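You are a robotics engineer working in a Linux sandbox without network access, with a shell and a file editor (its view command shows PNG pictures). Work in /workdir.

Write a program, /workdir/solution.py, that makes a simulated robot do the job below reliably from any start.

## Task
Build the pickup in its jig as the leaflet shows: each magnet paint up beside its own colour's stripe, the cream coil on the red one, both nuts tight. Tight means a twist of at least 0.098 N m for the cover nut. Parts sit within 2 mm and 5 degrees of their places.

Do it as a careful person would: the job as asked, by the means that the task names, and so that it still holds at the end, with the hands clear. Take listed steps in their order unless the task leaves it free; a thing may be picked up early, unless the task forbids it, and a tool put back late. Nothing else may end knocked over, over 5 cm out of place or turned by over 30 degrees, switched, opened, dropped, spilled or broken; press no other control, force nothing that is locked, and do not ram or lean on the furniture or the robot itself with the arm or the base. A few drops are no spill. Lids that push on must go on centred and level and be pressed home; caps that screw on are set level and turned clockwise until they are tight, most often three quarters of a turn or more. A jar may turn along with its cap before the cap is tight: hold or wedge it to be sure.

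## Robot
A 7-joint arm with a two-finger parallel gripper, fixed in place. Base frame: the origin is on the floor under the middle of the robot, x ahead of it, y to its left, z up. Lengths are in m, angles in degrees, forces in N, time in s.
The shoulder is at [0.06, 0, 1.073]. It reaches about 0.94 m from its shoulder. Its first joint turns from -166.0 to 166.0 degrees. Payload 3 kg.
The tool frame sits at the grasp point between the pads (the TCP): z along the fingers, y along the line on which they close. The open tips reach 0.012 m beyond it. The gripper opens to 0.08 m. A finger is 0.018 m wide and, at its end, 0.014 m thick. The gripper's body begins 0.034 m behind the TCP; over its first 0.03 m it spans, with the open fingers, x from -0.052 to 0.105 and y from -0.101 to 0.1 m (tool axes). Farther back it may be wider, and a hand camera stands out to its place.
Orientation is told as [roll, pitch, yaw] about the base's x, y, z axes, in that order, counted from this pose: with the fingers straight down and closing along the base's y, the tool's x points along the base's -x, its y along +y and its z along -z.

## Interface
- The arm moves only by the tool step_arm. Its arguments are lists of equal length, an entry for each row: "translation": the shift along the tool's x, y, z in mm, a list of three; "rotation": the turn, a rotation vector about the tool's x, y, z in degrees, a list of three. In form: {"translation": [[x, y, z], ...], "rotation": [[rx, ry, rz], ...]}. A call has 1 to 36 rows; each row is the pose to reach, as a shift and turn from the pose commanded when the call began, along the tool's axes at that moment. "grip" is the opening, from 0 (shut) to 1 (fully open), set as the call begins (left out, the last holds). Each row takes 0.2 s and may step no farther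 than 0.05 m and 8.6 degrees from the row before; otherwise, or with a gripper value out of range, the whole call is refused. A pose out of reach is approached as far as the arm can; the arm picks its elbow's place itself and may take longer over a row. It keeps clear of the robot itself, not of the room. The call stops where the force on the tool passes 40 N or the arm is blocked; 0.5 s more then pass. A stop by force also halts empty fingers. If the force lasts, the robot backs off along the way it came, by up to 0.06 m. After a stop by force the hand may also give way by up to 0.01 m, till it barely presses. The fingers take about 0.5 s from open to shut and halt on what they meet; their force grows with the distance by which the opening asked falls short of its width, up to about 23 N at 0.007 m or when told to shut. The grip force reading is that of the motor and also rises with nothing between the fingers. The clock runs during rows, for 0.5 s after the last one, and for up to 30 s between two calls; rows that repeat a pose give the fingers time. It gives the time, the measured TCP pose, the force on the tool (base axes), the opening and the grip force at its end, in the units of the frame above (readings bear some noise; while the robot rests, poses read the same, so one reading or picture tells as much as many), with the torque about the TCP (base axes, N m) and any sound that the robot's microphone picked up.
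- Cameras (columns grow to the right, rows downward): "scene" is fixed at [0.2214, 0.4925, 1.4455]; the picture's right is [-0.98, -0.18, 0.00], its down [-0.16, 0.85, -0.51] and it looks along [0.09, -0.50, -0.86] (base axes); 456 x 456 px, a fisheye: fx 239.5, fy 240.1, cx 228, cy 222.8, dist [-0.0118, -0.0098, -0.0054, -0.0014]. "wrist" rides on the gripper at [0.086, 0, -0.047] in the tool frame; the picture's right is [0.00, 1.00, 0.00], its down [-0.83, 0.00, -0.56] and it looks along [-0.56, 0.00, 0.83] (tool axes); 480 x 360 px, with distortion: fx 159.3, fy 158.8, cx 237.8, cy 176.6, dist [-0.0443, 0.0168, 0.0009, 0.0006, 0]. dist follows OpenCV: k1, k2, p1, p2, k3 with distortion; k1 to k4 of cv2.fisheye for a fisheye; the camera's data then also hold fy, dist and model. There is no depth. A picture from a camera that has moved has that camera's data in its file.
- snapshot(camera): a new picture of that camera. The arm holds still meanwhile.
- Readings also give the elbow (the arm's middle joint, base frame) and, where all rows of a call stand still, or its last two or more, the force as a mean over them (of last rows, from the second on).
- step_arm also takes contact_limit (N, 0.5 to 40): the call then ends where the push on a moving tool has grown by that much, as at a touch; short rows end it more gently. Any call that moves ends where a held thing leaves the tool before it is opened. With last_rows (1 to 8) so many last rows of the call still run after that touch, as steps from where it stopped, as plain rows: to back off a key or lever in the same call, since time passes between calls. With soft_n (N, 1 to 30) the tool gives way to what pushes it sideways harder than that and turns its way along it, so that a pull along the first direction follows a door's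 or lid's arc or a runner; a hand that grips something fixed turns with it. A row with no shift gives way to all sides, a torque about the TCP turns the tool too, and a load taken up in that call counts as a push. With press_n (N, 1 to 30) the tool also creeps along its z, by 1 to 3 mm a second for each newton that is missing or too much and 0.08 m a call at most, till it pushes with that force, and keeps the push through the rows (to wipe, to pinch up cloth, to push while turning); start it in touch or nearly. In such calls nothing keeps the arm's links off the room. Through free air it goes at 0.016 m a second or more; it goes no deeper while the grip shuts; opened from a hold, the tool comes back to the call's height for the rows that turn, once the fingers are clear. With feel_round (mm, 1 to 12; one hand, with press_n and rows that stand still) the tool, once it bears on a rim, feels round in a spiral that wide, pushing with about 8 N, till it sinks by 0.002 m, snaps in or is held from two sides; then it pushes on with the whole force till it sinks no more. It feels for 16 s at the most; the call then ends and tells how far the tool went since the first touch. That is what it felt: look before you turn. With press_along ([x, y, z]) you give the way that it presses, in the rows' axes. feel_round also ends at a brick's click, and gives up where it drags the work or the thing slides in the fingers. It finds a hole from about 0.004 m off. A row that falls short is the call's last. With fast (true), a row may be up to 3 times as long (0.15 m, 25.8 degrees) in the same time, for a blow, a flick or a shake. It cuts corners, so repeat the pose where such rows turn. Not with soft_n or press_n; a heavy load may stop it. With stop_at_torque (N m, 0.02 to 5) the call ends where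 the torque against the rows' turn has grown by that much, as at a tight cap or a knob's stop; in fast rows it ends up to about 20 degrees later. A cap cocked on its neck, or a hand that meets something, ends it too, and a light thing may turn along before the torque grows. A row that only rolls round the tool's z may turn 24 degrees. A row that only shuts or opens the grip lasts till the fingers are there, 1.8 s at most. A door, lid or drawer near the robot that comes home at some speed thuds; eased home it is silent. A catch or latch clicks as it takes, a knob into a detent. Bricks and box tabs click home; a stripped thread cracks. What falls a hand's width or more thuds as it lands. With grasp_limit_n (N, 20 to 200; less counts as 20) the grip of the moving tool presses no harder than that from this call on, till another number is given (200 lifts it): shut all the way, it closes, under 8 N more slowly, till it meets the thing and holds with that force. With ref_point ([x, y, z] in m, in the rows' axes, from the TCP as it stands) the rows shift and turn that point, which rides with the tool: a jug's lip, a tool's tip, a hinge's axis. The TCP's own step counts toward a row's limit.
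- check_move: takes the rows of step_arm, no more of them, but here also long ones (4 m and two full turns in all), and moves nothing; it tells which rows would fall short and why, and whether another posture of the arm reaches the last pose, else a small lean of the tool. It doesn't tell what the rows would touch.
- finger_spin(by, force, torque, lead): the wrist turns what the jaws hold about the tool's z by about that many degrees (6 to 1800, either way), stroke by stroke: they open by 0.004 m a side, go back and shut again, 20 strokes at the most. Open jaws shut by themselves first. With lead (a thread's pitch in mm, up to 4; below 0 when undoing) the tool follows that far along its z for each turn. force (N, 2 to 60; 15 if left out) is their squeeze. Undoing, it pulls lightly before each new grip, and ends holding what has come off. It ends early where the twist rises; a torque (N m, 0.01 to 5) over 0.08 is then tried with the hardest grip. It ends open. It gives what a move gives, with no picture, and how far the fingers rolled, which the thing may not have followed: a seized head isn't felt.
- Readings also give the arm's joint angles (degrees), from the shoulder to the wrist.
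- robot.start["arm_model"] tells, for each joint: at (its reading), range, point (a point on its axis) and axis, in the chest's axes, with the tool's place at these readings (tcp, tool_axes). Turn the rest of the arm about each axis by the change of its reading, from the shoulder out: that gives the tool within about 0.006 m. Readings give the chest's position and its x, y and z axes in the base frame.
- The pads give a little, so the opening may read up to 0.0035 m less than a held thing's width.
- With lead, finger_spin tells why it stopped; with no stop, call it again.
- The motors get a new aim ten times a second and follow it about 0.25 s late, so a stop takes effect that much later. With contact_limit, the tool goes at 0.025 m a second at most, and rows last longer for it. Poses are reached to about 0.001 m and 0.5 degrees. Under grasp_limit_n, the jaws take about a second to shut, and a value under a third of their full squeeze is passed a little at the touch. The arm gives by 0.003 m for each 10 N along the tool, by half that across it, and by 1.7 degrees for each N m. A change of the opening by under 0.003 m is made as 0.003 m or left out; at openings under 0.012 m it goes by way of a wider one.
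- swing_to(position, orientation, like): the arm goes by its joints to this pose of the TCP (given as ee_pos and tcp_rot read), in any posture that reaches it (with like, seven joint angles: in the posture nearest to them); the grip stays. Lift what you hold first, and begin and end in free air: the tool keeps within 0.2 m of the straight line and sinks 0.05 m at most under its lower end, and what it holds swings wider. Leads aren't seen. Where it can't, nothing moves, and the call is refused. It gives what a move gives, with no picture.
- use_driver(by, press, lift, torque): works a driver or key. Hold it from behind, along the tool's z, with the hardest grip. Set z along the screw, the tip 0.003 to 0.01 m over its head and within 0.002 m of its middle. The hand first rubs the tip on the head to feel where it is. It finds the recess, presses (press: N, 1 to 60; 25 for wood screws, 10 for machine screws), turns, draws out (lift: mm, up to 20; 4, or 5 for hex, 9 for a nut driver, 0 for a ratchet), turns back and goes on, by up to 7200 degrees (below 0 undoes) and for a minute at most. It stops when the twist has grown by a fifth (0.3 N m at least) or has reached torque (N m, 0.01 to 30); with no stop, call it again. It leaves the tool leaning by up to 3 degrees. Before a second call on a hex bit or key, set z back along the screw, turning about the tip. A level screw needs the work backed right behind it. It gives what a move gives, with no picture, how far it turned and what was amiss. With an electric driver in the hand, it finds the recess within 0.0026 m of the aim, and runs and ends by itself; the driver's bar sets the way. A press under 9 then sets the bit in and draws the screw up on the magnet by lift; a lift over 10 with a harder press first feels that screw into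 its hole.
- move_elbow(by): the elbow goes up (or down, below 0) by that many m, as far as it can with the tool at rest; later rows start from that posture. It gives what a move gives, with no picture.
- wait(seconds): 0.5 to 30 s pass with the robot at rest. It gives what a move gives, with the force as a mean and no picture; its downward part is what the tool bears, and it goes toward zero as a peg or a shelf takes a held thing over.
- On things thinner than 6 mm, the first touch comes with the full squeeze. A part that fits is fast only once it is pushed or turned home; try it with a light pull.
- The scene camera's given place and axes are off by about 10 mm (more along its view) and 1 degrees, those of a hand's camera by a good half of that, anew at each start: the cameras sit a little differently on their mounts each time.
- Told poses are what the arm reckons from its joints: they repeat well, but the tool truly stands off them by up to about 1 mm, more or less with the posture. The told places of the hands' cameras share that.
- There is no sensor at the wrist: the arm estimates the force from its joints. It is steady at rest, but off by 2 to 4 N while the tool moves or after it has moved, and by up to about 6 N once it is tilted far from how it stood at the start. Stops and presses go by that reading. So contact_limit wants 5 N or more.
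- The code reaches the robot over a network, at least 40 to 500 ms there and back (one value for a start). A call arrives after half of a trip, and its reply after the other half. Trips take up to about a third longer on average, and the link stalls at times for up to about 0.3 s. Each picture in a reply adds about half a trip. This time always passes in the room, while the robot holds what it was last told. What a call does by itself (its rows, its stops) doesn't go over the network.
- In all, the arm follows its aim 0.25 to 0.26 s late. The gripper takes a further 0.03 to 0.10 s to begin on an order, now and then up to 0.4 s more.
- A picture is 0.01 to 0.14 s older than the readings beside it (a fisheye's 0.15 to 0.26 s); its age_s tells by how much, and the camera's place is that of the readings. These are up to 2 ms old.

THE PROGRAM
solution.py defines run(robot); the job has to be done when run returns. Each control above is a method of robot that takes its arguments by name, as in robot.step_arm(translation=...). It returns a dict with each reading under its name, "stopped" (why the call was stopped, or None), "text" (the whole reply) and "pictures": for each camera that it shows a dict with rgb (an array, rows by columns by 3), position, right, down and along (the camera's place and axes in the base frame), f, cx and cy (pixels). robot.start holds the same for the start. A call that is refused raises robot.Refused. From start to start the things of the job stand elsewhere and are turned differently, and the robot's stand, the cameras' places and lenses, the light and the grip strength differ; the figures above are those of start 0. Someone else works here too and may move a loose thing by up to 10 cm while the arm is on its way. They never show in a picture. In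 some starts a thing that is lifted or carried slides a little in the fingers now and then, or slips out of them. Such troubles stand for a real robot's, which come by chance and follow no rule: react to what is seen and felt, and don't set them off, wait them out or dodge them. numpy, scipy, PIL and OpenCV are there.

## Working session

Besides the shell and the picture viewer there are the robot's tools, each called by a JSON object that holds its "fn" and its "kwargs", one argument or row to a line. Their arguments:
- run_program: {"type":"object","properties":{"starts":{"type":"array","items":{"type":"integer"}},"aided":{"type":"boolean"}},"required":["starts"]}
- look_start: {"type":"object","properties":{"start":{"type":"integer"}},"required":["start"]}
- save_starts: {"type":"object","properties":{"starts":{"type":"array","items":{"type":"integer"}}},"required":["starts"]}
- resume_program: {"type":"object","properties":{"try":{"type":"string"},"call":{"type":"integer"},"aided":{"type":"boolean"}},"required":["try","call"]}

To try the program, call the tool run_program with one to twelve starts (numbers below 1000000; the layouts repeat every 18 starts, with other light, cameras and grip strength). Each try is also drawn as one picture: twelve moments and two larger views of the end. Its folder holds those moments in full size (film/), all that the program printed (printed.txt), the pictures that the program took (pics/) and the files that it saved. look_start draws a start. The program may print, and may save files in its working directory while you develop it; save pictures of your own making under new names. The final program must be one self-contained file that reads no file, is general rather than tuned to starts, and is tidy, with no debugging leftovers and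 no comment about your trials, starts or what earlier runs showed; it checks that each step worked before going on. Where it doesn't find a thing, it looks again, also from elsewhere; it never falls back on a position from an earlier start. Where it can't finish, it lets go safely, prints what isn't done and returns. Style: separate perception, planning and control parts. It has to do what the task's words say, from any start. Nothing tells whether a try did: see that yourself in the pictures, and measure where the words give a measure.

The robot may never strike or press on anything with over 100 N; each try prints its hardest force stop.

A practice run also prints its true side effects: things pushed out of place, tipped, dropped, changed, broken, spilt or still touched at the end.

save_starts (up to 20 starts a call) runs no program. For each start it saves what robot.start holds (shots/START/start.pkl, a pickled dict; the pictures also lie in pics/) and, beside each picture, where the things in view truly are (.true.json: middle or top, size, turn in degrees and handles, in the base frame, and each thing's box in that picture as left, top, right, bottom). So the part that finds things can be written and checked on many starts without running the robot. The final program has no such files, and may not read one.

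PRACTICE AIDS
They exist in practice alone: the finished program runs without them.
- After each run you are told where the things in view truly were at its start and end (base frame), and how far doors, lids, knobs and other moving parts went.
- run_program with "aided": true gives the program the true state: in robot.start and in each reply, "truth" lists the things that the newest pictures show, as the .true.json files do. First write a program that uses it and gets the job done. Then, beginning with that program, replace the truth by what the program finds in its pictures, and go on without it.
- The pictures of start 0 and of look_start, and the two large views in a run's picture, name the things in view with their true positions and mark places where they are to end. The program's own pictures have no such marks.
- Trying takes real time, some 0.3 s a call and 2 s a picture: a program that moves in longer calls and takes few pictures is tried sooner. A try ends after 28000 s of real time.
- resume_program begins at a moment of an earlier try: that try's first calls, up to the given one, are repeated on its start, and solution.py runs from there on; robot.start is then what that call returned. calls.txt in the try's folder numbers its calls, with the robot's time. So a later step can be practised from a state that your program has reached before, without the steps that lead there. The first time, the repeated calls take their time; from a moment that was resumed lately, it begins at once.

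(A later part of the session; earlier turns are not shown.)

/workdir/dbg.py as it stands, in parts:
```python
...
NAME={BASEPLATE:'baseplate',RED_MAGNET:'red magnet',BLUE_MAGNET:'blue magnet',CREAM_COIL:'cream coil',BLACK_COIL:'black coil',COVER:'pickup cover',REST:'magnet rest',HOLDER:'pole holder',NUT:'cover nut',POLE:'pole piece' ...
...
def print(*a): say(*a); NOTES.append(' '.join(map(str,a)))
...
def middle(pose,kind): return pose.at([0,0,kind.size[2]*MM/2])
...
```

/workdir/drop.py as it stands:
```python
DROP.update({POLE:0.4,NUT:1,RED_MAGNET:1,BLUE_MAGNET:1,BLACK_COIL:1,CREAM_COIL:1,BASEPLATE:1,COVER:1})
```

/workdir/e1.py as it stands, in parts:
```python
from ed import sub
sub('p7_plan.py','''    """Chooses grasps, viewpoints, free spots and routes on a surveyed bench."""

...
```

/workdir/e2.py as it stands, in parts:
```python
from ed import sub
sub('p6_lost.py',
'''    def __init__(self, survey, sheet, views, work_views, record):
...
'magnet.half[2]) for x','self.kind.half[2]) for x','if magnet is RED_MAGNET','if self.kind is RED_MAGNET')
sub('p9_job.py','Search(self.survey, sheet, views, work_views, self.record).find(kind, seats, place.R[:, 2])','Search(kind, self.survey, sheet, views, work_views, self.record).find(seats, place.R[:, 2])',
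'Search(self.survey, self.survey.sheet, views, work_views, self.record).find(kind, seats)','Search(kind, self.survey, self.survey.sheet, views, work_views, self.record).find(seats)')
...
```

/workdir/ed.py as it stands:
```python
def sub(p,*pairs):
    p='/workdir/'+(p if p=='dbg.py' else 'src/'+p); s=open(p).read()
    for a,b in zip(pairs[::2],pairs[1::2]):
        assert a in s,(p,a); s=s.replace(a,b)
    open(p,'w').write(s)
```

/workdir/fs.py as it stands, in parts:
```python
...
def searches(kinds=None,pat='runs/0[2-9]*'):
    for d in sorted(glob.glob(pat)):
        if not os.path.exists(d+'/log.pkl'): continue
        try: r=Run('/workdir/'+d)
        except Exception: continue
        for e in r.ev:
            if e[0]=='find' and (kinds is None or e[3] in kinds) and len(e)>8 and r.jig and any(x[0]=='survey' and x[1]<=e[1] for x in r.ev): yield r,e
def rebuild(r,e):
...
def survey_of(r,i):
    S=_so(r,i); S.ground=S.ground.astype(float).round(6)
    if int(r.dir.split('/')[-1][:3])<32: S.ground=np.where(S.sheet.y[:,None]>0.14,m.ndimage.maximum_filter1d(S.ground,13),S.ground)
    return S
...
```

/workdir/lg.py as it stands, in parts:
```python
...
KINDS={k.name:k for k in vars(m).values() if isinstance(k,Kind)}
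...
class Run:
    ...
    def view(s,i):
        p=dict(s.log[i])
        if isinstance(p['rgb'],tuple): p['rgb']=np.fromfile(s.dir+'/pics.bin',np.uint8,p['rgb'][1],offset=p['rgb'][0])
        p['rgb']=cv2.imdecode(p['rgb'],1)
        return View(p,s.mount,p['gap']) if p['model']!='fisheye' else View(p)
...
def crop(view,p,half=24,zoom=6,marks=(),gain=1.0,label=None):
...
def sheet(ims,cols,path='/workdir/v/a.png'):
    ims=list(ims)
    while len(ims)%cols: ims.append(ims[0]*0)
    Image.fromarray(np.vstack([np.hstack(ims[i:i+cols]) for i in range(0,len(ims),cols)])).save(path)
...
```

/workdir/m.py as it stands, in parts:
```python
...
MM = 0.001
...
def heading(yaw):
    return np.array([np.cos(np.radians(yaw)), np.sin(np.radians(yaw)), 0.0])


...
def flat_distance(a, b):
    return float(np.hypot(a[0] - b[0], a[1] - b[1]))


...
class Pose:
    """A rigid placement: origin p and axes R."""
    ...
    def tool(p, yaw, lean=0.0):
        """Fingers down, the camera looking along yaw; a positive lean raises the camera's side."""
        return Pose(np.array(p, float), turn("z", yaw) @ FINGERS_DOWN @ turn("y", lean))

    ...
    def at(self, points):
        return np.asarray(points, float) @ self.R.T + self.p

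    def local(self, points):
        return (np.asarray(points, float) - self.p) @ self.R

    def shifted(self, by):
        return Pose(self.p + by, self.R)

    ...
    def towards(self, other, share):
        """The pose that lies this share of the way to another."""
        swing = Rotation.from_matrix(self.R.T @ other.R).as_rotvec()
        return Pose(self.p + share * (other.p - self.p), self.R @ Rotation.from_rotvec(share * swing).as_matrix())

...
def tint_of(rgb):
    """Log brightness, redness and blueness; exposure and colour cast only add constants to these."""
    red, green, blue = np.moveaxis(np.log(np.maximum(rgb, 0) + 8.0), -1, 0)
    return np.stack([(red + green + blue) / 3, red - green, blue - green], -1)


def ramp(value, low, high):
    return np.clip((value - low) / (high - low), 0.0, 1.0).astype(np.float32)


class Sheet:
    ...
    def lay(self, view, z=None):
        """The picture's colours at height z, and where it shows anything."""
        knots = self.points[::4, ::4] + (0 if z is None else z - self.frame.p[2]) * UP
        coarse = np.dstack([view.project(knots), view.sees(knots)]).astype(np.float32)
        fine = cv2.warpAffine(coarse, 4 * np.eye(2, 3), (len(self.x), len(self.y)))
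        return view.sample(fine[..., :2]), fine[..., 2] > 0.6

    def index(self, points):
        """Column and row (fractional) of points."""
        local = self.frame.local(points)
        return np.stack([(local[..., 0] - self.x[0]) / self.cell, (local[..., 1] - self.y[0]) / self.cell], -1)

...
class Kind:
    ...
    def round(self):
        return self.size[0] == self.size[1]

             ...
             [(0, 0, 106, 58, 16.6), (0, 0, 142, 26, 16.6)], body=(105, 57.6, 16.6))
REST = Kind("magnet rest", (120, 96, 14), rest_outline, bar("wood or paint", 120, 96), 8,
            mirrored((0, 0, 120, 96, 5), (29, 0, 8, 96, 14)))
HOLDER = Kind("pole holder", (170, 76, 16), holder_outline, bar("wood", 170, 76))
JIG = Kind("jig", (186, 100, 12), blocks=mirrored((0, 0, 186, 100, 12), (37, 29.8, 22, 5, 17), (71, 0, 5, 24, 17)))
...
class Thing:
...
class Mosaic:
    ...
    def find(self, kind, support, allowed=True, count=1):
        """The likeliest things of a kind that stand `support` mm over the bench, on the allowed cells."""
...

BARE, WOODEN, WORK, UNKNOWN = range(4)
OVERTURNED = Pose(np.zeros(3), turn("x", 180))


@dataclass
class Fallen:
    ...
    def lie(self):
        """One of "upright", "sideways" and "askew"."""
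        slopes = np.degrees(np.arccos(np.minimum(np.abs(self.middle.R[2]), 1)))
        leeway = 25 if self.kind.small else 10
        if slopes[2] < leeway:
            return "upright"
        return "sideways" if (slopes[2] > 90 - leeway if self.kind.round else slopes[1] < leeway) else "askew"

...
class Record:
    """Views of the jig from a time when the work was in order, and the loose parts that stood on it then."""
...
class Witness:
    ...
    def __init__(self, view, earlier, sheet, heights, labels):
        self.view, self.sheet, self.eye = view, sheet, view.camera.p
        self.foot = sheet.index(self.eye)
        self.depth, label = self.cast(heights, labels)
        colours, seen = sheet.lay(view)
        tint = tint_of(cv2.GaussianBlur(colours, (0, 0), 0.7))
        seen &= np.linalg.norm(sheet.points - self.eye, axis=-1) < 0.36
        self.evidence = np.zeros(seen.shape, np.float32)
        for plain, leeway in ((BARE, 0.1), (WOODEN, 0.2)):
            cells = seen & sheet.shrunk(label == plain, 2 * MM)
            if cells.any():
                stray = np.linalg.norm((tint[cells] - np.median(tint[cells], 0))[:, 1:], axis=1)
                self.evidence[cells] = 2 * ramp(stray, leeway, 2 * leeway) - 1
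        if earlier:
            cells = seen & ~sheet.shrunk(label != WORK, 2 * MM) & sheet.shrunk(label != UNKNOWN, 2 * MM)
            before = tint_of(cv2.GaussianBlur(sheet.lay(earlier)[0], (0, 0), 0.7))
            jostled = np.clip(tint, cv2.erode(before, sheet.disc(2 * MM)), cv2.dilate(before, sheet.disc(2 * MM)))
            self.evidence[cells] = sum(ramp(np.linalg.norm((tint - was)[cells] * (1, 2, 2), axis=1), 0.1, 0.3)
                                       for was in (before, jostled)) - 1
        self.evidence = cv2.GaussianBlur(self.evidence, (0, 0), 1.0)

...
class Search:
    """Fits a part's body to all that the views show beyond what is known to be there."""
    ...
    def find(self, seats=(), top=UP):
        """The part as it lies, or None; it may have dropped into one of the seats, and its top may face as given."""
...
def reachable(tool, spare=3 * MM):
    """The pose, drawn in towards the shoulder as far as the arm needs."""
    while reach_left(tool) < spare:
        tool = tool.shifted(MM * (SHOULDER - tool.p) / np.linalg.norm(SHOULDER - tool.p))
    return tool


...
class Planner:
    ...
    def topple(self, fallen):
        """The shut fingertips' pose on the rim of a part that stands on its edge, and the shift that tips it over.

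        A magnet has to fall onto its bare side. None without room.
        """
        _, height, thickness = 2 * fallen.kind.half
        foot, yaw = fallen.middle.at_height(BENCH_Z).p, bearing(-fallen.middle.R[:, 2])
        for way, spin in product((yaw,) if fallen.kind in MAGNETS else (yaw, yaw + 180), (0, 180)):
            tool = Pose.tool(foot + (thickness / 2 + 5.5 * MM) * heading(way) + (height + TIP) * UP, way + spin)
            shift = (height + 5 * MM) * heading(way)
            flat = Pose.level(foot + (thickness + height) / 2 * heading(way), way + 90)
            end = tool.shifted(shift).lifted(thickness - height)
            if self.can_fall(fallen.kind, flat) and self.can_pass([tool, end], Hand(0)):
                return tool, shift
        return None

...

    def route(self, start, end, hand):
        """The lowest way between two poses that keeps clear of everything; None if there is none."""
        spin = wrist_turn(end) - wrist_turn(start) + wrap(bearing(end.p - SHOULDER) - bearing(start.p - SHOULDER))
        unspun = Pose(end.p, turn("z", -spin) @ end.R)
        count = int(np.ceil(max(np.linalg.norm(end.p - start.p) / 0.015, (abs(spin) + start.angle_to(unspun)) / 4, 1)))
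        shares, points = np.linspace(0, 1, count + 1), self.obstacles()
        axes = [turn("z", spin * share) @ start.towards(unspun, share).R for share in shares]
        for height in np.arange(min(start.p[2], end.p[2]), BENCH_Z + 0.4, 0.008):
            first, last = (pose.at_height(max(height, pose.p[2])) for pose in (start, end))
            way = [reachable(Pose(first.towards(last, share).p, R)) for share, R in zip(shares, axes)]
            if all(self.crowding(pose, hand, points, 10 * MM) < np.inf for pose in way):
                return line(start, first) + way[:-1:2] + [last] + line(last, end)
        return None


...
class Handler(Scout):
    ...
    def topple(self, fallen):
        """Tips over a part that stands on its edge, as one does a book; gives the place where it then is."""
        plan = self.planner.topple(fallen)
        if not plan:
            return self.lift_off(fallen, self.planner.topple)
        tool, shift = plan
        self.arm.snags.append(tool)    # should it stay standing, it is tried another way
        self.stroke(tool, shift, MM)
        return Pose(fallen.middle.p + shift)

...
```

```bash
cd /workdir; for s in 1089 1090 1091 1092; do echo == $s; grep -E "topple|FOUND|Setback|DROP|blocked|lift_off|drag| tip|force on the tool pass" runs/050_start$s/trace.txt | sed 's/NOT FOUND pole piece .*/NOT FOUND pole/' | cut -c1-165; done
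```

```text
== 1089
[69|34]    NOT FOUND baseplate [(58, -198, 6, 0)]
[69|34]    NOT FOUND pole
[83|39] DROP black coil [195. -33.  38.]
[108|49]     FOUND black coil [197. -88.  -5.] upright z [0. 0. 1.] bench True down False | true [ 0.5  0.1 -0. ] tilt 180 yaw 0
[127|55] DROP pole piece [-264.  -71.   18.]
[143|61]     NOT FOUND pole
[190|82]   NOT FOUND baseplate [(58, -198, 6, 0)]
[190|82]   NOT FOUND pole
[242|98] DROP nut [-227.  -84.   17.]
[258|104]     FOUND nut [-223.  -85.    9.] upright z [ 0.01 -0.01  1.  ] bench False down False | true [ 1.3 -0.9 -0.3] tilt 0 yaw -21
[258|104]  lift_off
[285|115]     FOUND nut [-345. -120.   -7.] upright z [-0.01 -0.02  1.  ] bench True down False | true [ 0.7 -1.  -0.3] tilt 0 yaw -42
[298|120] DROP pole piece [-232.  -92.   18.]
[314|126]     NOT FOUND pole
[325|130] DROP pole piece [-194.   68.   18.]
[350|140]     FOUND pole piece [-186.   20.   -7.] sideways z [-0.65  0.76  0.  ] bench True down False | true [ 1.  -1.6  0.3] tilt 90 yaw -89
[399|162]   NOT FOUND baseplate [(58, -198, 6, 0)]
[399|162]   FOUND pole piece [-187.   20.   -7.] sideways z [-0.71  0.71  0.  ] bench True down False | true [ 1.1 -2.5  0.3] tilt 90 yaw 87
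[420|172]     FOUND pole piece [-186.   20.   -7.] sideways z [-0.69  0.72 -0.  ] bench True down False | true [ 0.8 -1.4  0.3] tilt 90 yaw 88
[433|177] DROP nut [-212.  -86.   18.]
[458|187]     FOUND nut [-198.  -86.   12.] sideways z [ 0.64 -0.77 -0.  ] bench False down True | true [ 0.9 -1.2 -0.2] tilt 90 yaw 89
[458|187]  lift_off
[494|202]     FOUND nut [ -76. -150.   -4.] sideways z [-0.71 -0.7   0.02] bench True down False | true [ 1.3 -0.8  0.3] tilt 90 yaw -90
[494|202]  tip
[494|202]   lift_off
[503|205] Setback the nut has slipped from the fingers
[521|209] DROP pole piece [-153.  -78.   18.]
[546|219]     FOUND pole piece [-115. -142.   -7.] sideways z [-0.  1.  0.] bench True down False | true [10.  80.9 16.3] tilt 90 yaw -56
[562|225] DROP cream coil [ -15. -106.   55.]
[587|235]     FOUND cream coil [-14. -79.  -5.] upright z [0. 0. 1.] bench True down False | true [ 1.  -0.7 -0. ] tilt 0 yaw 0
== 1090
[69|34]    FOUND pole piece [-175. -135.   -7.] sideways z [ 1. -0.  0.] bench True down False | true [ 1.2 -0.2  0.3] tilt 90 yaw -85
[90|44]      FOUND pole piece [-174. -136.   -7.] sideways z [1. 0. 0.] bench True down False | true [1.7 0.6 0.3] tilt 90 yaw -85
[110|52] Setback something is in the way on the bench
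[133|58] DROP pole piece [-226.  -91.   18.]
[149|64]     NOT FOUND pole
[196|85]   NOT FOUND baseplate [(-34, -157, 6, 0)]
[196|85]   FOUND pole piece [-175. -135.   -7.] sideways z [1. 0. 0.] bench True down False | true [ 1.2 -0.3  0.3] tilt 90 yaw -85
[217|95]     FOUND pole piece [-174. -136.   -7.] sideways z [ 1. -0.  0.] bench True down False | true [1.6 0.6 0.3] tilt 90 yaw -85
[230|100] DROP nut [-185.  -71.   19.]
[255|110]     NOT FOUND nut [(-190, -70, 9, 0)]
[266|114] DROP pole piece [-230.  -64.   18.]
[291|124]     NOT FOUND pole
[302|128] DROP pole piece [-249.  109.   18.]
[318|134]     NOT FOUND pole
[365|155]   NOT FOUND baseplate [(-34, -157, 6, 0)]
[365|155]   FOUND pole piece [-175. -135.   -7.] sideways z [1.   0.01 0.  ] bench True down False | true [ 1.2 -0.2  0.3] tilt 90 yaw -85
[386|165]     FOUND pole piece [-174. -136.   -7.] sideways z [ 1. -0.  0.] bench True down False | true [1.7 0.6 0.3] tilt 90 yaw -85
[403|170] DROP nut [-230.  -60.   18.]
[428|180]     NOT FOUND nut [(-447, -74, -4, 90), (-190, -70, 9, 0)]
[439|184] DROP pole piece [-205.  -89.   16.]
[464|194]     NOT FOUND pole
[478|199] DROP cream coil [ 105. -121.   19.]
[503|209]     FOUND cream coil [105. -97.  -1.] sideways z [-1. -0. -0.] bench True down False | true [ 2.6  0.8 -0.2] tilt 90 yaw 0
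[503|209]  topple
[533|221]     FOUND cream coil [ 104. -100.   -5.] upright z [0. 0. 1.] bench True down False | true [ 2.3 -0.1 -0. ] tilt 180 yaw 0
== 1091
[69|34]    FOUND pole piece [ 9. 65. -7.] sideways z [0.71 0.7  0.  ] bench True down False | true [-0.2 -1.2  0.3] tilt 90 yaw 89
[90|44]      FOUND pole piece [10. 64. -7.] sideways z [0.69 0.72 0.  ] bench True down False | true [-0.9 -0.4  0.3] tilt 90 yaw 88
[131|57] DROP black coil [ 237. -135.   34.]
[147|63]     FOUND black coil [ 283. -134.   -5.] upright z [0. 0. 1.] bench True down False | true [-1.2 -1.6 -0. ] tilt 180 yaw 0
[162|69] DROP pole piece [-266.  -97.   18.]
[172|72] Setback there is no free way for the hand
[186|76] DROP nut [-151.  -78.   19.]
[211|86]     FOUND nut [-148.  -77.    9.] upright z [ 0.   -0.03  1.  ] bench False down False | true [-0.8 -0.8 -0. ] tilt 0 yaw 57
[211|86]  lift_off
[247|101]     FOUND nut [-151. -180.   -7.] upright z [ 0.   -0.02  1.  ] bench True down False | true [-0.4 -0.6 -0. ] tilt 0 yaw 0
[260|106] DROP pole piece [-230.  -75.   18.]
[276|112]     NOT FOUND pole
[287|116] DROP pole piece [-276.   59.   14.]
[303|122]     FOUND pole piece [-319.  -53.   -7.] sideways z [ 0.3  -0.95  0.  ] bench True down False | true [-0.  -0.6  0.3] tilt 90 yaw -88
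[352|144]   FOUND pole piece [10. 65. -7.] sideways z [0.71 0.71 0.  ] bench True down False | true [-0.5 -1.   0.3] tilt 90 yaw 89
[373|154]     FOUND pole piece [10. 64. -7.] sideways z [0.7  0.72 0.  ] bench True down False | true [-0.5 -0.2  0.3] tilt 90 yaw 88
[386|159] DROP nut [-239.  -99.   18.]
[402|165]     FOUND nut [-237. -103.   11.] sideways z [-0.83  0.56  0.05] bench False down False | true [-1.7 -2.4  0.1] tilt 64 yaw 9
[402|165]  lift_off
[407|167] Setback the fingers met something over the nut
[421|171] DROP pole piece [-158.  -83.   18.]
[446|181]     FOUND pole piece [-240. -104.    9.] sideways z [ 0.72 -0.7   0.  ] bench False down False | true [-1.1 16.   0.3] tilt 90 yaw -88
[446|181]  lift_off
[451|183] Setback the fingers met something over the pole piece
[468|188] DROP cream coil [ 164. -135.   35.]
[493|198]     FOUND cream coil [ 204. -135.   -5.] upright z [0. 0. 1.] bench True down False | true [ 0.1 -1.1 -0. ] tilt 180 yaw 0
== 1092
[83|39] DROP black coil [153. -75. 186.]
[108|49]     FOUND black coil [131. -79.  -5.] upright z [0. 0. 1.] bench True down False | true [ 0.2  1.2 -0. ] tilt 0 yaw 0
[123|55] DROP pole piece [-273.  -85.   18.]
[139|61]     NOT FOUND pole
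[186|82]   NOT FOUND pole
[197|86] DROP nut [-246.  -66.   18.]
[213|92]     FOUND nut [-245.  -65.    9.] upright z [ 0.   -0.02  1.  ] bench False down False | true [ 0.   1.3 -0.5] tilt 0 yaw 71
[213|92]  lift_off
[218|94] Setback the fingers met something over the nut
[232|98] DROP pole piece [-177.  -72.   15.]
[257|108]     FOUND pole piece [-245.  -64.    9.] sideways z [ 0.47 -0.88  0.  ] bench False down False | true [-29.6  -6.7   0.3] tilt 90 yaw 85
[257|108]  lift_off
[284|119]     FOUND pole piece [-285. -177.   -7.] sideways z [-0.77 -0.63  0.  ] bench True down False | true [ 27.  -49.6   5.3] tilt 0 yaw -59
[286|120]  lift_off
[313|131]     FOUND pole piece [-284. -179.   -7.] sideways z [ 0.84  0.53 -0.  ] bench True down False | true [ 28.  -47.2   5.3] tilt 0 yaw -52
[326|136] DROP pole piece [-207.   38.   17.]
[351|146]     NOT FOUND pole
[398|167]   NOT FOUND pole
[409|171] DROP nut [-263. -104.   22.]
[425|177]     FOUND nut [-266. -105.    9.] upright z [-0.01 -0.    1.  ] bench False down False | true [-0.1  1.  -0.5] tilt 0 yaw 51
[425|177]  lift_off
[430|179] Setback the fingers met something over the nut
[444|183] DROP pole piece [-182.  -69.   18.]
[469|193]     FOUND pole piece [-264. -103.   14.] upright z [0. 0. 1.] bench False down False | true [15.2  9.7 -5. ] tilt 90 yaw 22
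[469|193]  lift_off
[475|195] Setback the fingers shut to 0 mm on the pole piece
[492|200] DROP cream coil [ 196. -135.  155.]
[517|210]     FOUND cream coil [ 106. -168.   -1.] sideways z [-0.35 -0.94 -0.  ] bench True down False | true [ 0.4  1.5 -0.2] tilt 90 yaw -1
[517|210]  topple
[523|212]     ! step_arm stopped in row 20: the force on the tool passed its limit at 40 N (the F [-0.2, -0.6, 1.5] gap 0.0 []
[547|222]     FOUND cream coil [ 106. -168.   -5.] upright z [0. 0. 1.] bench True down False | true [ 0.4  1.6 -0. ] tilt 0 yaw -1
```

```bash
cd /workdir; cat > t82.py <<'E'
from fs import *
ims=[]
for r,e in searches(['pole piece'],'runs/050*'):
    if e[8]: continue
    o=rebuild(r,e)
    if not o: continue
    X,tr,idx=o
    ts=[t for t in tr if t['centre'][2]>0.752 and flat_distance(t['centre'],e[4])<0.07 and t['tilt']>20]
    if not ts: print(r.dir,e[1],'none in truth',r.jig.local(e[4])); 
    p=min(ts,key=lambda t:flat_distance(t['centre'],e[4]))['centre'] if ts else np.r_[e[4][:2],0.76]
    if len(ims)<42: ims+=[crop(r.view(i),p,half=24 if ts else 72,zoom=3 if ts else 1,label=r.dir[-4:]) for i in (idx+idx)[:6]]+[crop(r.view(idx[0]),p,half=72,zoom=1)]
sheet(ims,7)
E
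python t82.py
```

```text
/workdir/runs/050_start1092 147 none in truth [-0.207  0.038 -0.012]
```

View /workdir/v/a.png

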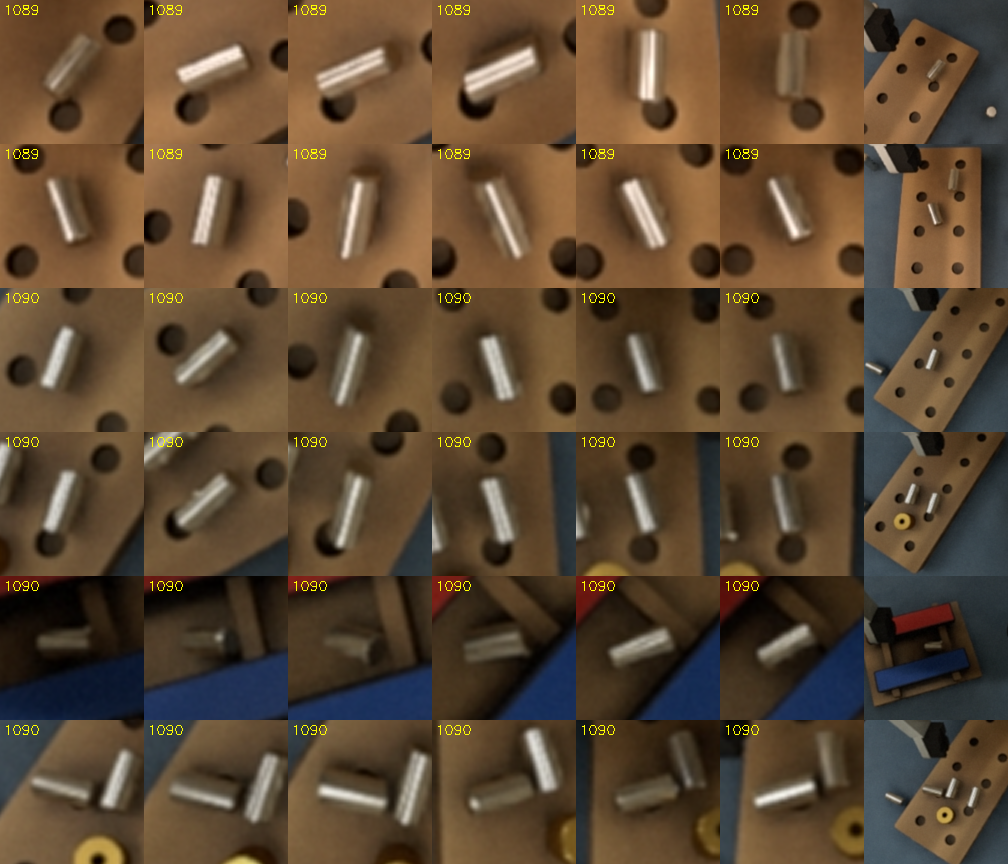

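```bash
cd /workdir; cat > t83.py <<'E'
from fs import *
import m
ims=[]
for r,e in searches(['pole piece','nut'],'runs/050*'):
    if e[8]: continue
    o=rebuild(r,e)
    if not o: continue
    X,tr,idx=o
    ts=[t for t in tr if t['centre'][2]>0.752 and flat_distance(t['centre'],e[4])<0.07]
    if not ts: continue
    p=min(ts,key=lambda t:flat_distance(t['centre'],e[4]))['centre']
    if len(ims)>=60: break
    for w in X.witnesses[:5:2]:
        col,seen=X.sheet.lay(w.view); tint=tint_of(cv2.GaussianBlur(col,(0,0),0.7))
        c=X.sheet.index(np.array(p)).astype(int); sl=np.s_[c[1]-45:c[1]+45,c[0]-45:c[0]+45]
        wood=(np.abs(w.depth-0.756)<0.002)&seen
        if not wood.any(): wood=(w.depth>0.741)&seen
        d=tint-np.median(tint[wood],0)
        a=np.clip(col[sl]*1.2,0,255).astype(np.uint8)
        s=np.linalg.norm(d[...,1:],axis=-1)[sl]
        b=cv2.applyColorMap(np.clip(s/0.4*255,0,255).astype(np.uint8),cv2.COLORMAP_JET)[...,::-1]
        ev=np.repeat(((w.evidence[sl]+1)*127).astype(np.uint8)[...,None],3,2)
        ims+=[a,b,ev]
ims=[cv2.resize(i,(120,120)) for i in ims]
sheet(ims,9)
E
python t83.py; grep -n "def tint_of" -A8 src/p*.py
```

```text
src/p2_view.py:81:def tint_of(rgb):
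src/p2_view.py-82-    """Log brightness, redness and blueness; exposure and colour cast only add constants to these."""
src/p2_view.py-83-    red, green, blue = np.moveaxis(np.log(np.maximum(rgb, 0) + 8.0), -1, 0)
src/p2_view.py-84-    return np.stack([(red + green + blue) / 3, red - green, blue - green], -1)
src/p2_view.py-85-
src/p2_view.py-86-
src/p2_view.py-87-def ramp(value, low, high):
src/p2_view.py-88-    return np.clip((value - low) / (high - low), 0.0, 1.0).astype(np.float32)
src/p2_view.py-89-
```

View /workdir/v/a.png

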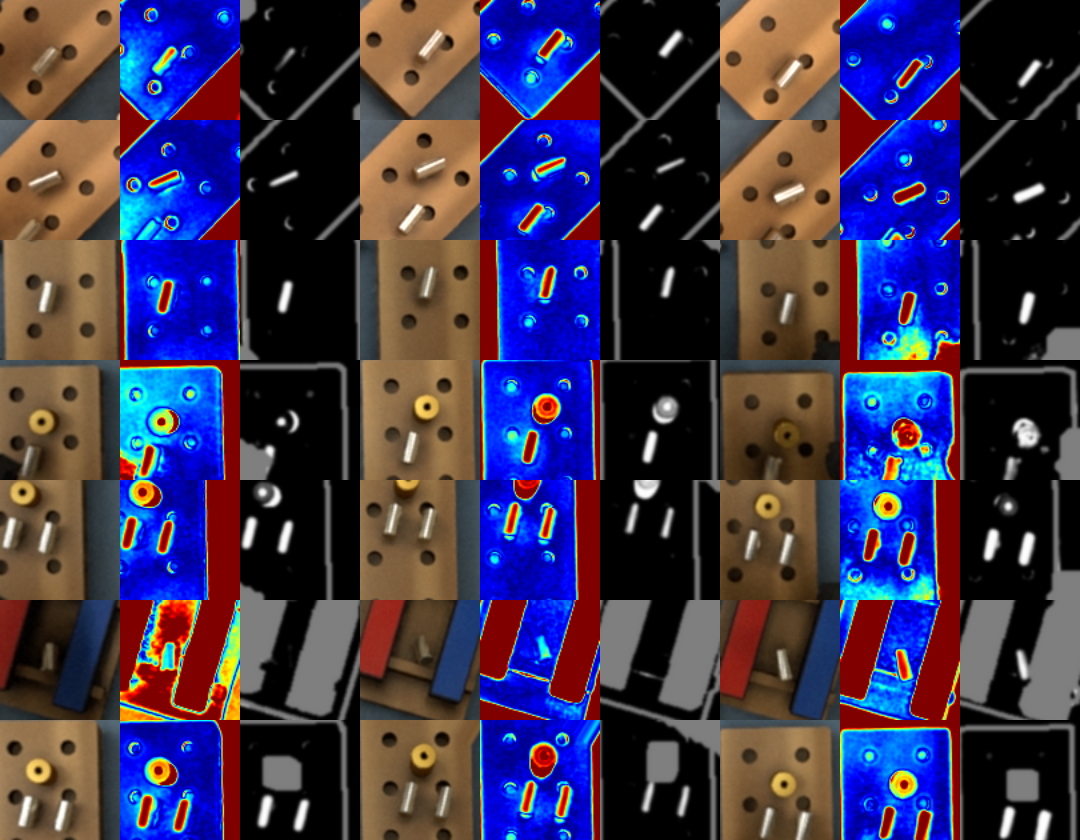

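```bash
cd /workdir; python - <<'E'
from ed import sub
sub('p6_lost.py','''        for plain, leeway in ((BARE, 0.1), (WOODEN, 0.2)):
''','''        for plain, leeway, denial in PLAINS:
''','''self.evidence[cells] = 2 * ramp(stray, leeway, 2 * leeway) - 1''','''self.evidence[cells] = (1 + denial) * ramp(stray, leeway, 2 * leeway) - denial''',
'''BARE, WOODEN, WORK, UNKNOWN = range(4)
''','''BARE, WOODEN, WORK, UNKNOWN = range(4)
# Surfaces of one colour: how far their tint strays, and how surely it rules out a part, which may mirror the wood.
PLAINS = [(BARE, 0.1, 1.0), (WOODEN, 0.2, 1.0)]
''')
sub('p7_plan.py','''            shift = (height + 5 * MM) * heading(way)
''','''            shift = (thickness + 4 * MM) * heading(way)
''','''            way = [reachable(Pose(first.towards(last, share).p, R)) for share, R in zip(shares, axes)]
''','''            way = [self.off_wall(reachable(Pose(first.towards(last, share).p, R)), hand)
                   for share, R in zip(shares, axes)]
''','''    def route(self, start''','''    def off_wall(self, tool, hand):
        """The pose, shifted along the bench as far as the hand needs to be well clear of the wall."""
        beyond = self.WALL_X + 11 * MM - self.bench.local(tool.at(hand.corners))[:, 0].min()
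        return tool.shifted(max(beyond, 0) * self.bench.R[:, 0])

    def route(self, start''')
sub('p9_job.py','return Pose(fallen.middle.p + shift)','return Pose(fallen.middle.p + shift / 2)')
E
sh mk.sh
cat >> fs.py <<'E'
def rebuild_any(r,e):
    o=rebuild(r,e)
    if o: return o
    S=survey_of(r,e[1]); S.things=[Thing(KINDS[n],Pose(p,R),b) for n,p,R,b,_ in e[5]]; S.built=[t for t,x in zip(S.things,e[5]) if x[4]]
    i=e[1]-1
    if not r.log[i]['tag'].endswith('look_over_bench/look_over_work'): return None
    rec=m.Record([r.view(i) for i in range(e[7]-4,e[7])],[])
    X=Search(KINDS[e[3]],S,S.sheet,[r.view(k) for k in range(i-20,i-3)],[r.view(k) for k in range(i-3,i+1)],rec)
    tr=[t for p in r.log[i-20:i+1] for t in p['truth'] or [] if t['name']==NAME[KINDS[e[3]]]]
    return X,tr,list(range(i-20,i+1))
E
cat > t84.py <<'E'
from fs import *
import m
from multiprocessing import Pool
cv2.setNumThreads(1)
VARS=eval(sys.argv[1]); pats=sys.argv[2:]
def job(d):
    out=[]; last=None
    for r,e in searches(['pole piece','nut'],d):
        k=KINDS[e[3]]; H=[Pose(p,R).p for n,p,R,b,_ in e[5] if n in('pole holder','magnet rest')]
        whole='search' not in r.log[e[1]-1]['tag']
        if not whole and min([flat_distance(h,e[4]) for h in H]+[9])>0.17: continue
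        key=(whole,e[3],len([x for x in e[5] if x[4]]),tuple(np.round(e[4],2)),e[8] is None)
        if key==last or sum(o[0]==key for o in out)>=2: continue
        last=key; row=[]
        for v in VARS:
            m.PLAINS[1]=(WOODEN,*v)
            try: o=rebuild_any(r,e)
            except Exception as x: o=None
            if not o: break
            X,tr,idx=o
            known=[p for n,p,R,b,bu in e[5] if KINDS[n].part is k and (b>1.7 or bu)]
            lost=[t for t in tr if all(flat_distance(t['centre'],p)>0.006 for p in known) and (whole or flat_distance(t['centre'],e[4])<0.15)]
            f=X.find([Pose(*s) for s in e[6]])
            if f:
                err=min([np.linalg.norm(t['centre']-f.middle.p) for t in lost]+[9])
                row.append(('ok%.0f'%(err*1000) if err<0.0045 else 'FALSE'+str(r.jig.local(f.middle.p).round(3)*1000))+f.lie[0])
            else: row.append('MISS'+str((r.jig.local(min(lost,key=lambda t:flat_distance(t['centre'],e[4]))['centre'])*1000).round()) if lost else '-')
        if row: out.append((key,r.dir[-13:],e[1],e[3][:4],'W' if whole else ' ',row))
    return out
ds=sorted(d for p in pats for d in glob.glob(p))
from collections import Counter
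C=[Counter() for v in VARS]
with Pool(2) as P:
    for out in P.imap(job,ds):
        for o in out:
            for c,x in zip(C,o[5]): c[x[:2]]+=1
            if any(x[:2] in('FA','MI') for x in o[5]): print(*o[1:5],*o[5],flush=True)
print(C)
E
time python t84.py "[(0.2,1),(0.2,0.3),(0.15,0.5),(0.15,0.3)]" 'runs/050*' 'runs/048_start121'
```

```text
/048_start121 308 pole   FALSE[ -22. -117.   -7.]s FALSE[ -22. -117.   -7.]s FALSE[ -22. -117.   -7.]s FALSE[ -22. -117.   -7.]s
/048_start121 389 pole W MISS[68. 36.  5.] MISS[68. 36.  5.] MISS[68. 36.  5.] MISS[68. 36.  5.]
/048_start121 490 pole   MISS[-188.  -68.    9.] MISS[-188.  -68.    9.] ok1s ok2s
/048_start121 762 pole W MISS[68. 36.  5.] MISS[68. 36.  5.] ok3s ok3s
050_start1089 35 pole W MISS[ 49. -13.  10.] MISS[ 49. -13.  10.] MISS[ 49. -13.  10.] MISS[ 49. -13.  10.]
050_start1089 62 pole   MISS[-250.  -72.    9.] MISS[-250.  -72.    9.] MISS[-250.  -72.    9.] ok1s
050_start1089 83 pole W MISS[ 49. -13.  10.] MISS[ 49. -13.  10.] ok0s ok1s
050_start1089 127 pole   MISS[-218.  -87.    9.] ok2s ok1s ok2s
050_start1089 220 pole   FALSE[-115. -142.   -7.]s FALSE[-115. -142.   -7.]s FALSE[-115. -142.   -7.]s FALSE[-115. -142.   -7.]s
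050_start1090 65 pole   MISS[-216.  -80.    9.] ok3s ok3s ok3s
050_start1090 111 nut   MISS[-190.  -70.    9.] ok3u ok3u ok3u
050_start1090 125 pole   MISS[-218.  -57.    9.] FALSE[-187.  -71.    9.]s FALSE[-187.  -71.    9.]s FALSE[-186.  -72.    9.]s
050_start1090 135 pole   MISS[-234.  109.    2.] MISS[-234.  109.    2.] MISS[-234.  109.    2.] MISS[-234.  109.    2.]
050_start1090 195 pole   MISS[-204.  -95.    9.] ok4s ok3s ok3s
050_start1091 113 pole   MISS[-242.  -83.    9.] MISS[-242.  -83.    9.] FALSE[-245.  -88.    9.]s FALSE[-245.  -88.    9.]s
050_start1091 182 pole   FALSE[-240. -104.    9.]s FALSE[-240. -104.    9.]s FALSE[-239. -103.    9.]s MISS[-147.  -92.    9.]
Still running in the background as job /tmp/bash_jobs.1000/3cb4159aaa8a (pid 31211).
```

```bash
cd /workdir; tail -n +17 /tmp/bash_jobs.1000/3cb4159aaa8a/stdout; cat /tmp/bash_jobs.1000/3cb4159aaa8a/stderr
```

```text
050_start1092 62 pole   MISS[-261.  -88.    9.] MISS[-261.  -88.    9.] MISS[-261.  -88.    9.] MISS[-261.  -88.    9.]
050_start1092 83 pole W MISS[-261.  -88.    9.] MISS[-261.  -88.    9.] ok3s ok3s
050_start1092 109 pole   FALSE[-245.  -64.    9.]s FALSE[-245.  -65.    9.]s FALSE[-245.  -66.    9.]s MISS[-165.  -62.    9.]
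050_start1092 120 pole   FALSE[-285. -177.   -7.]s FALSE[-285. -177.   -7.]s FALSE[-285. -177.   -7.]s FALSE[-285. -177.   -7.]s
050_start1092 147 pole   MISS[-193.   44.   -1.] MISS[-193.   44.   -1.] ok3a FALSE[-193.   41.    4.]s
050_start1092 168 pole W MISS[-165.  -62.    9.] MISS[-165.  -62.    9.] ok1s ok1s
050_start1092 194 pole   FALSE[-264. -103.   14.]u FALSE[-269. -105.    9.]s FALSE[-269. -105.    9.]s MISS[-196.  -69.    9.]
[Counter({'ok': 27, 'MI': 17, 'FA': 6, '-': 1}), Counter({'ok': 31, 'MI': 12, 'FA': 7, '-': 1}), Counter({'ok': 37, 'FA': 8, 'MI': 5, '-': 1}), Counter({'ok': 37, 'MI': 7, 'FA': 6, '-': 1})]

real	11m44.634s
user	20m34.366s
sys	0m4.846s
```

```bash
cd /workdir; sed -i 's/(WOODEN, 0.2, 1.0)\]/(WOODEN, 0.15, 0.4)]/' src/p6_lost.py; sh bld.sh drop.py; awk 'length>120' m.py
```

```text
(no output)
```

{"fn": "run_program", "kwargs": {
  "starts": [123,124,125,126],
  "aided": true
}}

```text
start 123: the program ran to its end; ended at 2973 s after 2192 calls; force stops 0; side effects: none; picture: runs/051_start123/film.png
truly, at the start (base frame, m): baseplate middle [0.384, 0.325, 0.758], turned 139.0 degrees; red magnet middle [0.432, 0.583, 0.757], turned -48.0 degrees; cream coil middle [0.584, 0.176, 0.747], turned 8.0 degrees; blue magnet middle [0.471, 0.619, 0.757], turned -48.0 degrees; black coil middle [0.516, 0.27, 0.747], turned -11.0 degrees; pole piece middle [0.488, 0.353, 0.762], turned -154.0 degrees; pole piece middle [0.392, 0.398, 0.75], turned 35.0 degrees; pole piece middle [0.496, 0.427, 0.762], turned -80.0 degrees; pickup cover middle [0.655, 0.271, 0.748], turned -48.0 degrees; cover nut middle [0.704, 0.43, 0.745], turned -105.0 degrees; cover nut middle [0.741, 0.351, 0.745], turned -27.0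 degrees; burnt valve middle [0.728, 0.138, 0.786], turned -45.0 degrees; cage nut middle [0.805, 0.039, 0.905], turned -45.0 degrees; valve holder middle [0.728, 0.138, 0.75], turned -41.0 degrees; rectifier valve middle [0.832, 0.013, 0.843], turned -45.0 degrees; valve cage middle [0.871, -0.027, 0.864], turned -45.0 degrees
truly, at the end (base frame, m): baseplate middle [0.494, 0.401, 0.77], turned -45.0 degrees; red magnet middle [0.486, 0.392, 0.757], turned 135.0 degrees; cream coil middle [0.486, 0.392, 0.767], turned -45.0 degrees; black coil middle [0.503, 0.411, 0.767], turned -45.0 degrees; pole piece middle [0.411, 0.336, 0.745], turned -17.0 degrees; pole piece middle [0.478, 0.436, 0.77], turned -101.0 degrees; pole piece middle [0.597, 0.445, 0.745], turned 45.0 degrees; pole piece middle [0.516, 0.398, 0.77], turned 52.0 degrees; pole piece middle [0.485, 0.413, 0.779], turned -96.0 degrees; pole piece middle [0.491, 0.423, 0.77], turned -37.0 degrees; pole piece middle [0.46, 0.418, 0.77], turned 125.0 degrees; pole piece middle [0.473, 0.405, 0.77], turned -61.0 degrees; pole piece middle [0.486, 0.392, 0.77], turned -134.0 degrees; pole piece middle [0.504, 0.411, 0.77], turned -21.0 degrees; pickup cover middle [0.655, 0.271, 0.748], turned -48.0 degrees; cover nut middle [0.704, 0.43, 0.745], turned -105.0 degrees
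['1x DROP baseplate', '8x Setback: dropped', '1x DROP red magnet', '1x DROP blue magnet', '1x DROP black coil', '1x DROP cream coil', '3x DROP pole piece', '1x CRASH']
END todo 6 calls 2192 pics 932 t 2973.0 MB 1015 cpu 471

start 124: the program ran to its end; ended at 3600 s after 2249 calls; force stops 0; side effects: none; picture: runs/051_start124/film.png
truly, at the start (base frame, m): baseplate middle [0.187, 0.497, 0.758], turned -42.0 degrees; red magnet middle [0.255, 0.746, 0.757], turned -31.0 degrees; cream coil middle [0.453, 0.311, 0.747], turned 6.0 degrees; blue magnet middle [0.283, 0.792, 0.757], turned -31.0 degrees; black coil middle [0.5, 0.376, 0.747], turned -43.0 degrees; pole piece middle [0.421, 0.713, 0.75], turned -131.0 degrees; pole piece middle [0.11, 0.635, 0.75], turned -72.0 degrees; pole piece middle [0.299, 0.521, 0.75], turned -55.0 degrees; pole piece middle [0.459, 0.66, 0.75], turned -82.0 degrees; pole piece middle [0.324, 0.458, 0.75], turned 85.0 degrees; pole piece middle [0.384, 0.408, 0.75], turned 67.0 degrees; pole piece middle [0.308, 0.419, 0.75], turned 173.0 degrees; pole piece middle [0.326, 0.672, 0.745], turned -135.0 degrees; pole piece middle [0.087, 0.609, 0.75], turned -113.0 degrees; pole piece middle [0.277, 0.449, 0.75], turned 109.0 degrees; pickup cover middle [0.543, 0.439, 0.748], turned -48.0 degrees
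truly, at the end (base frame, m): baseplate middle [0.388, 0.578, 0.77], turned -45.0 degrees; cream coil middle [0.379, 0.569, 0.767], turned -45.0 degrees; blue magnet middle [0.397, 0.587, 0.757], turned -45.0 degrees; black coil middle [0.397, 0.588, 0.767], turned -45.0 degrees; pole piece middle [0.41, 0.575, 0.77], turned 4.0 degrees; pole piece middle [0.423, 0.656, 0.745], turned 89.0 degrees; pole piece middle [0.384, 0.6, 0.77], turned -143.0 degrees; pole piece middle [0.423, 0.562, 0.77], turned 55.0 degrees; pole piece middle [0.397, 0.587, 0.77], turned -53.0 degrees; pickup cover middle [0.545, 0.435, 0.748], turned -48.0 degrees; cover nut middle [0.535, 0.529, 0.745], turned 60.0 degrees; cover nut middle [0.659, 0.441, 0.745], turned -129.0 degrees; pickup leaflet middle [0.646, 0.754, 0.873], turned -34.0 degrees; magnet rest middle [0.269, 0.769, 0.747], turned -31.0 degrees; pole holder middle [0.182, 0.663, 0.748], turned -45.0 degrees; burnt valve middle [0.622, 0.315, 0.786], turned -45.0 degrees
['1x DROP baseplate', '7x Setback: dropped', '1x DROP red magnet', '1x DROP blue magnet', "1x Setback: the black coil isn't where it was seen", '1x DROP black coil', '1x DROP cream coil', '2x DROP pole piece', "1x Setback: the lying pole piece isn't where it was seen", '1x Setback: the fingers shut to 0 mm on the lying pole piece', '1x CRASH']
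END todo 4 calls 2249 pics 943 t 3599.1 MB 1019 cpu 475

start 125: the program ran to its end; ended at 4531 s after 3148 calls; force stops 1, the hardest at 40 N; side effects: none; picture: runs/051_start125/film.png
truly, at the start (base frame, m): baseplate middle [0.374, 0.25, 0.758], turned -167.0 degrees; red magnet middle [0.446, 0.528, 0.757], turned -54.0 degrees; cream coil middle [0.589, 0.073, 0.747], turned 98.0 degrees; blue magnet middle [0.49, 0.56, 0.757], turned -54.0 degrees; black coil middle [0.607, 0.211, 0.747], turned -111.0 degrees; pole piece middle [0.523, 0.45, 0.75], turned -171.0 degrees; pole piece middle [0.563, 0.448, 0.75], turned -82.0 degrees; pole piece middle [0.581, 0.411, 0.75], turned -139.0 degrees; pole piece middle [0.265, 0.311, 0.75], turned -150.0 degrees; pole piece middle [0.337, 0.51, 0.75], turned -17.0 degrees; pole piece middle [0.405, 0.406, 0.75], turned 139.0 degrees; pole piece middle [0.573, 0.258, 0.745], turned -136.0 degrees; pickup cover middle [0.795, 0.219, 0.748], turned -139.0 degrees; cover nut middle [0.618, 0.457, 0.745], turned 3.0 degrees; cover nut middle [0.678, 0.197, 0.745], turned -62.0 degrees; burnt valve middle [0.728, 0.068, 0.786], turned -45.0 degrees
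truly, at the end (base frame, m): baseplate middle [0.493, 0.331, 0.77], turned -45.0 degrees; red magnet middle [0.485, 0.322, 0.757], turned 135.0 degrees; cream coil middle [0.485, 0.322, 0.767], turned -45.0 degrees; black coil middle [0.502, 0.34, 0.767], turned -45.0 degrees; pole piece middle [0.459, 0.348, 0.77], turned 55.0 degrees; pole piece middle [0.433, 0.267, 0.745], turned -177.0 degrees; pole piece middle [0.503, 0.34, 0.771], turned 122.0 degrees; pole piece middle [0.485, 0.322, 0.77], turned -37.0 degrees; pole piece middle [0.472, 0.335, 0.77], turned 144.0 degrees; pole piece middle [0.515, 0.327, 0.77], turned -120.0 degrees; pole piece middle [0.49, 0.353, 0.771], turned 12.0 degrees; pole piece middle [0.477, 0.366, 0.77], turned 142.0 degrees; pole piece middle [0.56, 0.247, 0.745], turned 44.0 degrees; pole piece middle [0.492, 0.338, 0.779], turned 163.0 degrees; pickup cover middle [0.795, 0.219, 0.748], turned -139.0 degrees; cover nut middle [0.618, 0.457, 0.745], turned 3.0 degrees
['1x DROP baseplate', '9x Setback: dropped', '1x DROP red magnet', '1x Setback: the fingers shut to 0 mm on the red magnet', '1x DROP blue magnet', '1x SLIP blue magnet step 2', '1x Setback: the blue magnet has slipped from the fingers', '1x DROP black coil', '1x SLIP black coil step 3', '1x Setback: the black coil has slipped from the fingers', '1x DROP cream coil', '1x Setback: the fingers met something over the cream coil', '1x SLIP cream coil step 4', '1x Setback: the cream coil has slipped from the fingers', '4x DROP pole piece', '3x Setback: the pole piece stops short of its seat', '1x CRASH']
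END todo 6 calls 3148 pics 1350 t 4530.8 MB 1035 cpu 847

start 126: the program ran to its end; ended at 5141 s after 2849 calls; force stops 0; side effects: none; picture: runs/051_start126/film.png
truly, at the start (base frame, m): baseplate middle [0.313, 0.402, 0.758], turned 144.0 degrees; red magnet middle [0.283, 0.62, 0.757], turned -43.0 degrees; cream coil middle [0.411, 0.239, 0.747], turned 138.0 degrees; blue magnet middle [0.32, 0.66, 0.757], turned -43.0 degrees; black coil middle [0.494, 0.247, 0.747], turned 145.0 degrees; pole piece middle [0.211, 0.412, 0.75], turned -146.0 degrees; pole piece middle [0.179, 0.473, 0.75], turned 177.0 degrees; pole piece middle [0.153, 0.457, 0.75], turned -82.0 degrees; pole piece middle [0.1, 0.58, 0.75], turned 120.0 degrees; pole piece middle [0.119, 0.517, 0.75], turned 156.0 degrees; pole piece middle [0.343, 0.776, 0.75], turned 97.0 degrees; pole piece middle [0.091, 0.618, 0.75], turned 150.0 degrees; pole piece middle [0.369, 0.305, 0.75], turned 88.0 degrees; pole piece middle [0.426, 0.632, 0.75], turned -116.0 degrees; pickup cover middle [0.572, 0.373, 0.748], turned -9.0 degrees; pole holder middle [0.218, 0.557, 0.748], turned -45.0 degrees
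truly, at the end (base frame, m): pickup cover middle [0.423, 0.472, 0.769], turned -45.0 degrees; cover nut middle [0.466, 0.43, 0.783], turned -100.0 degrees; cover nut middle [0.38, 0.516, 0.783], turned -80.0 degrees; pickup leaflet middle [0.614, 0.664, 0.873], turned -48.0 degrees; magnet rest middle [0.302, 0.64, 0.747], turned -43.0 degrees; pole holder middle [0.218, 0.557, 0.748], turned -45.0 degrees; burnt valve middle [0.658, 0.209, 0.786], turned -45.0 degrees; valve holder middle [0.658, 0.209, 0.75], turned -41.0 degrees
['1x DROP baseplate', '12x Setback: dropped', '1x DROP red magnet', '1x DROP blue magnet', '1x DROP black coil', '1x DROP cream coil', '2x Setback: the fingers met something over the cream coil', '4x DROP pole piece', '1x Setback: the fingers met something over the pole piece', "1x Setback: the lying pole piece isn't where it was seen", "1x Setback: the pole piece isn't where it was seen", '1x DROP cover', '2x DROP nut', '1x The pickup is built.']
END todo 0 calls 2849 pics 1114 t 5140.6 MB 719 cpu 553
```

```bash
cd /workdir; for s in 123 124 125; do echo == $s; grep -A40 Traceback runs/051_start$s/trace.txt | tail -14 | cut -c1-200; done
```

```text
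== 123
    ~~~~~~~~~~~~~~~^^^^^^^^^
  File "solution.py", line 2414, in g
    try: r=f(*a,**k)
           ~^^^^^^^^
  File "solution.py", line 2142, in move_aside
    return self.make_room(thing)
           ~~~~~~~~~~~~~~^^^^^^^
  File "solution.py", line 2414, in g
    try: r=f(*a,**k)
           ~^^^^^^^^
  File "solution.py", line 2149, in make_room
    self.move_aside(blocker)
    ~~~~~~~~~~~~~~~^^^^^^^^^
  File "solution.py", line 2414, in g
== 124
    ~~~~~~~~~~~~~~~^^^^^^^^^
  File "solution.py", line 2414, in g
    try: r=f(*a,**k)
           ~^^^^^^^^
  File "solution.py", line 2142, in move_aside
    return self.make_room(thing)
           ~~~~~~~~~~~~~~^^^^^^^
  File "solution.py", line 2414, in g
    try: r=f(*a,**k)
           ~^^^^^^^^
  File "solution.py", line 2149, in make_room
    self.move_aside(blocker)
    ~~~~~~~~~~~~~~~^^^^^^^^^
  File "solution.py", line 2414, in g
== 125
    ~~~~~~~~~~~~~~~^^^^^^^^^
  File "solution.py", line 2414, in g
    try: r=f(*a,**k)
           ~^^^^^^^^
  File "solution.py", line 2142, in move_aside
    return self.make_room(thing)
           ~~~~~~~~~~~~~~^^^^^^^
  File "solution.py", line 2414, in g
    try: r=f(*a,**k)
           ~^^^^^^^^
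  File "solution.py", line 2149, in make_room
    self.move_aside(blocker)
    ~~~~~~~~~~~~~~~^^^^^^^^^
  File "solution.py", line 2414, in g
```

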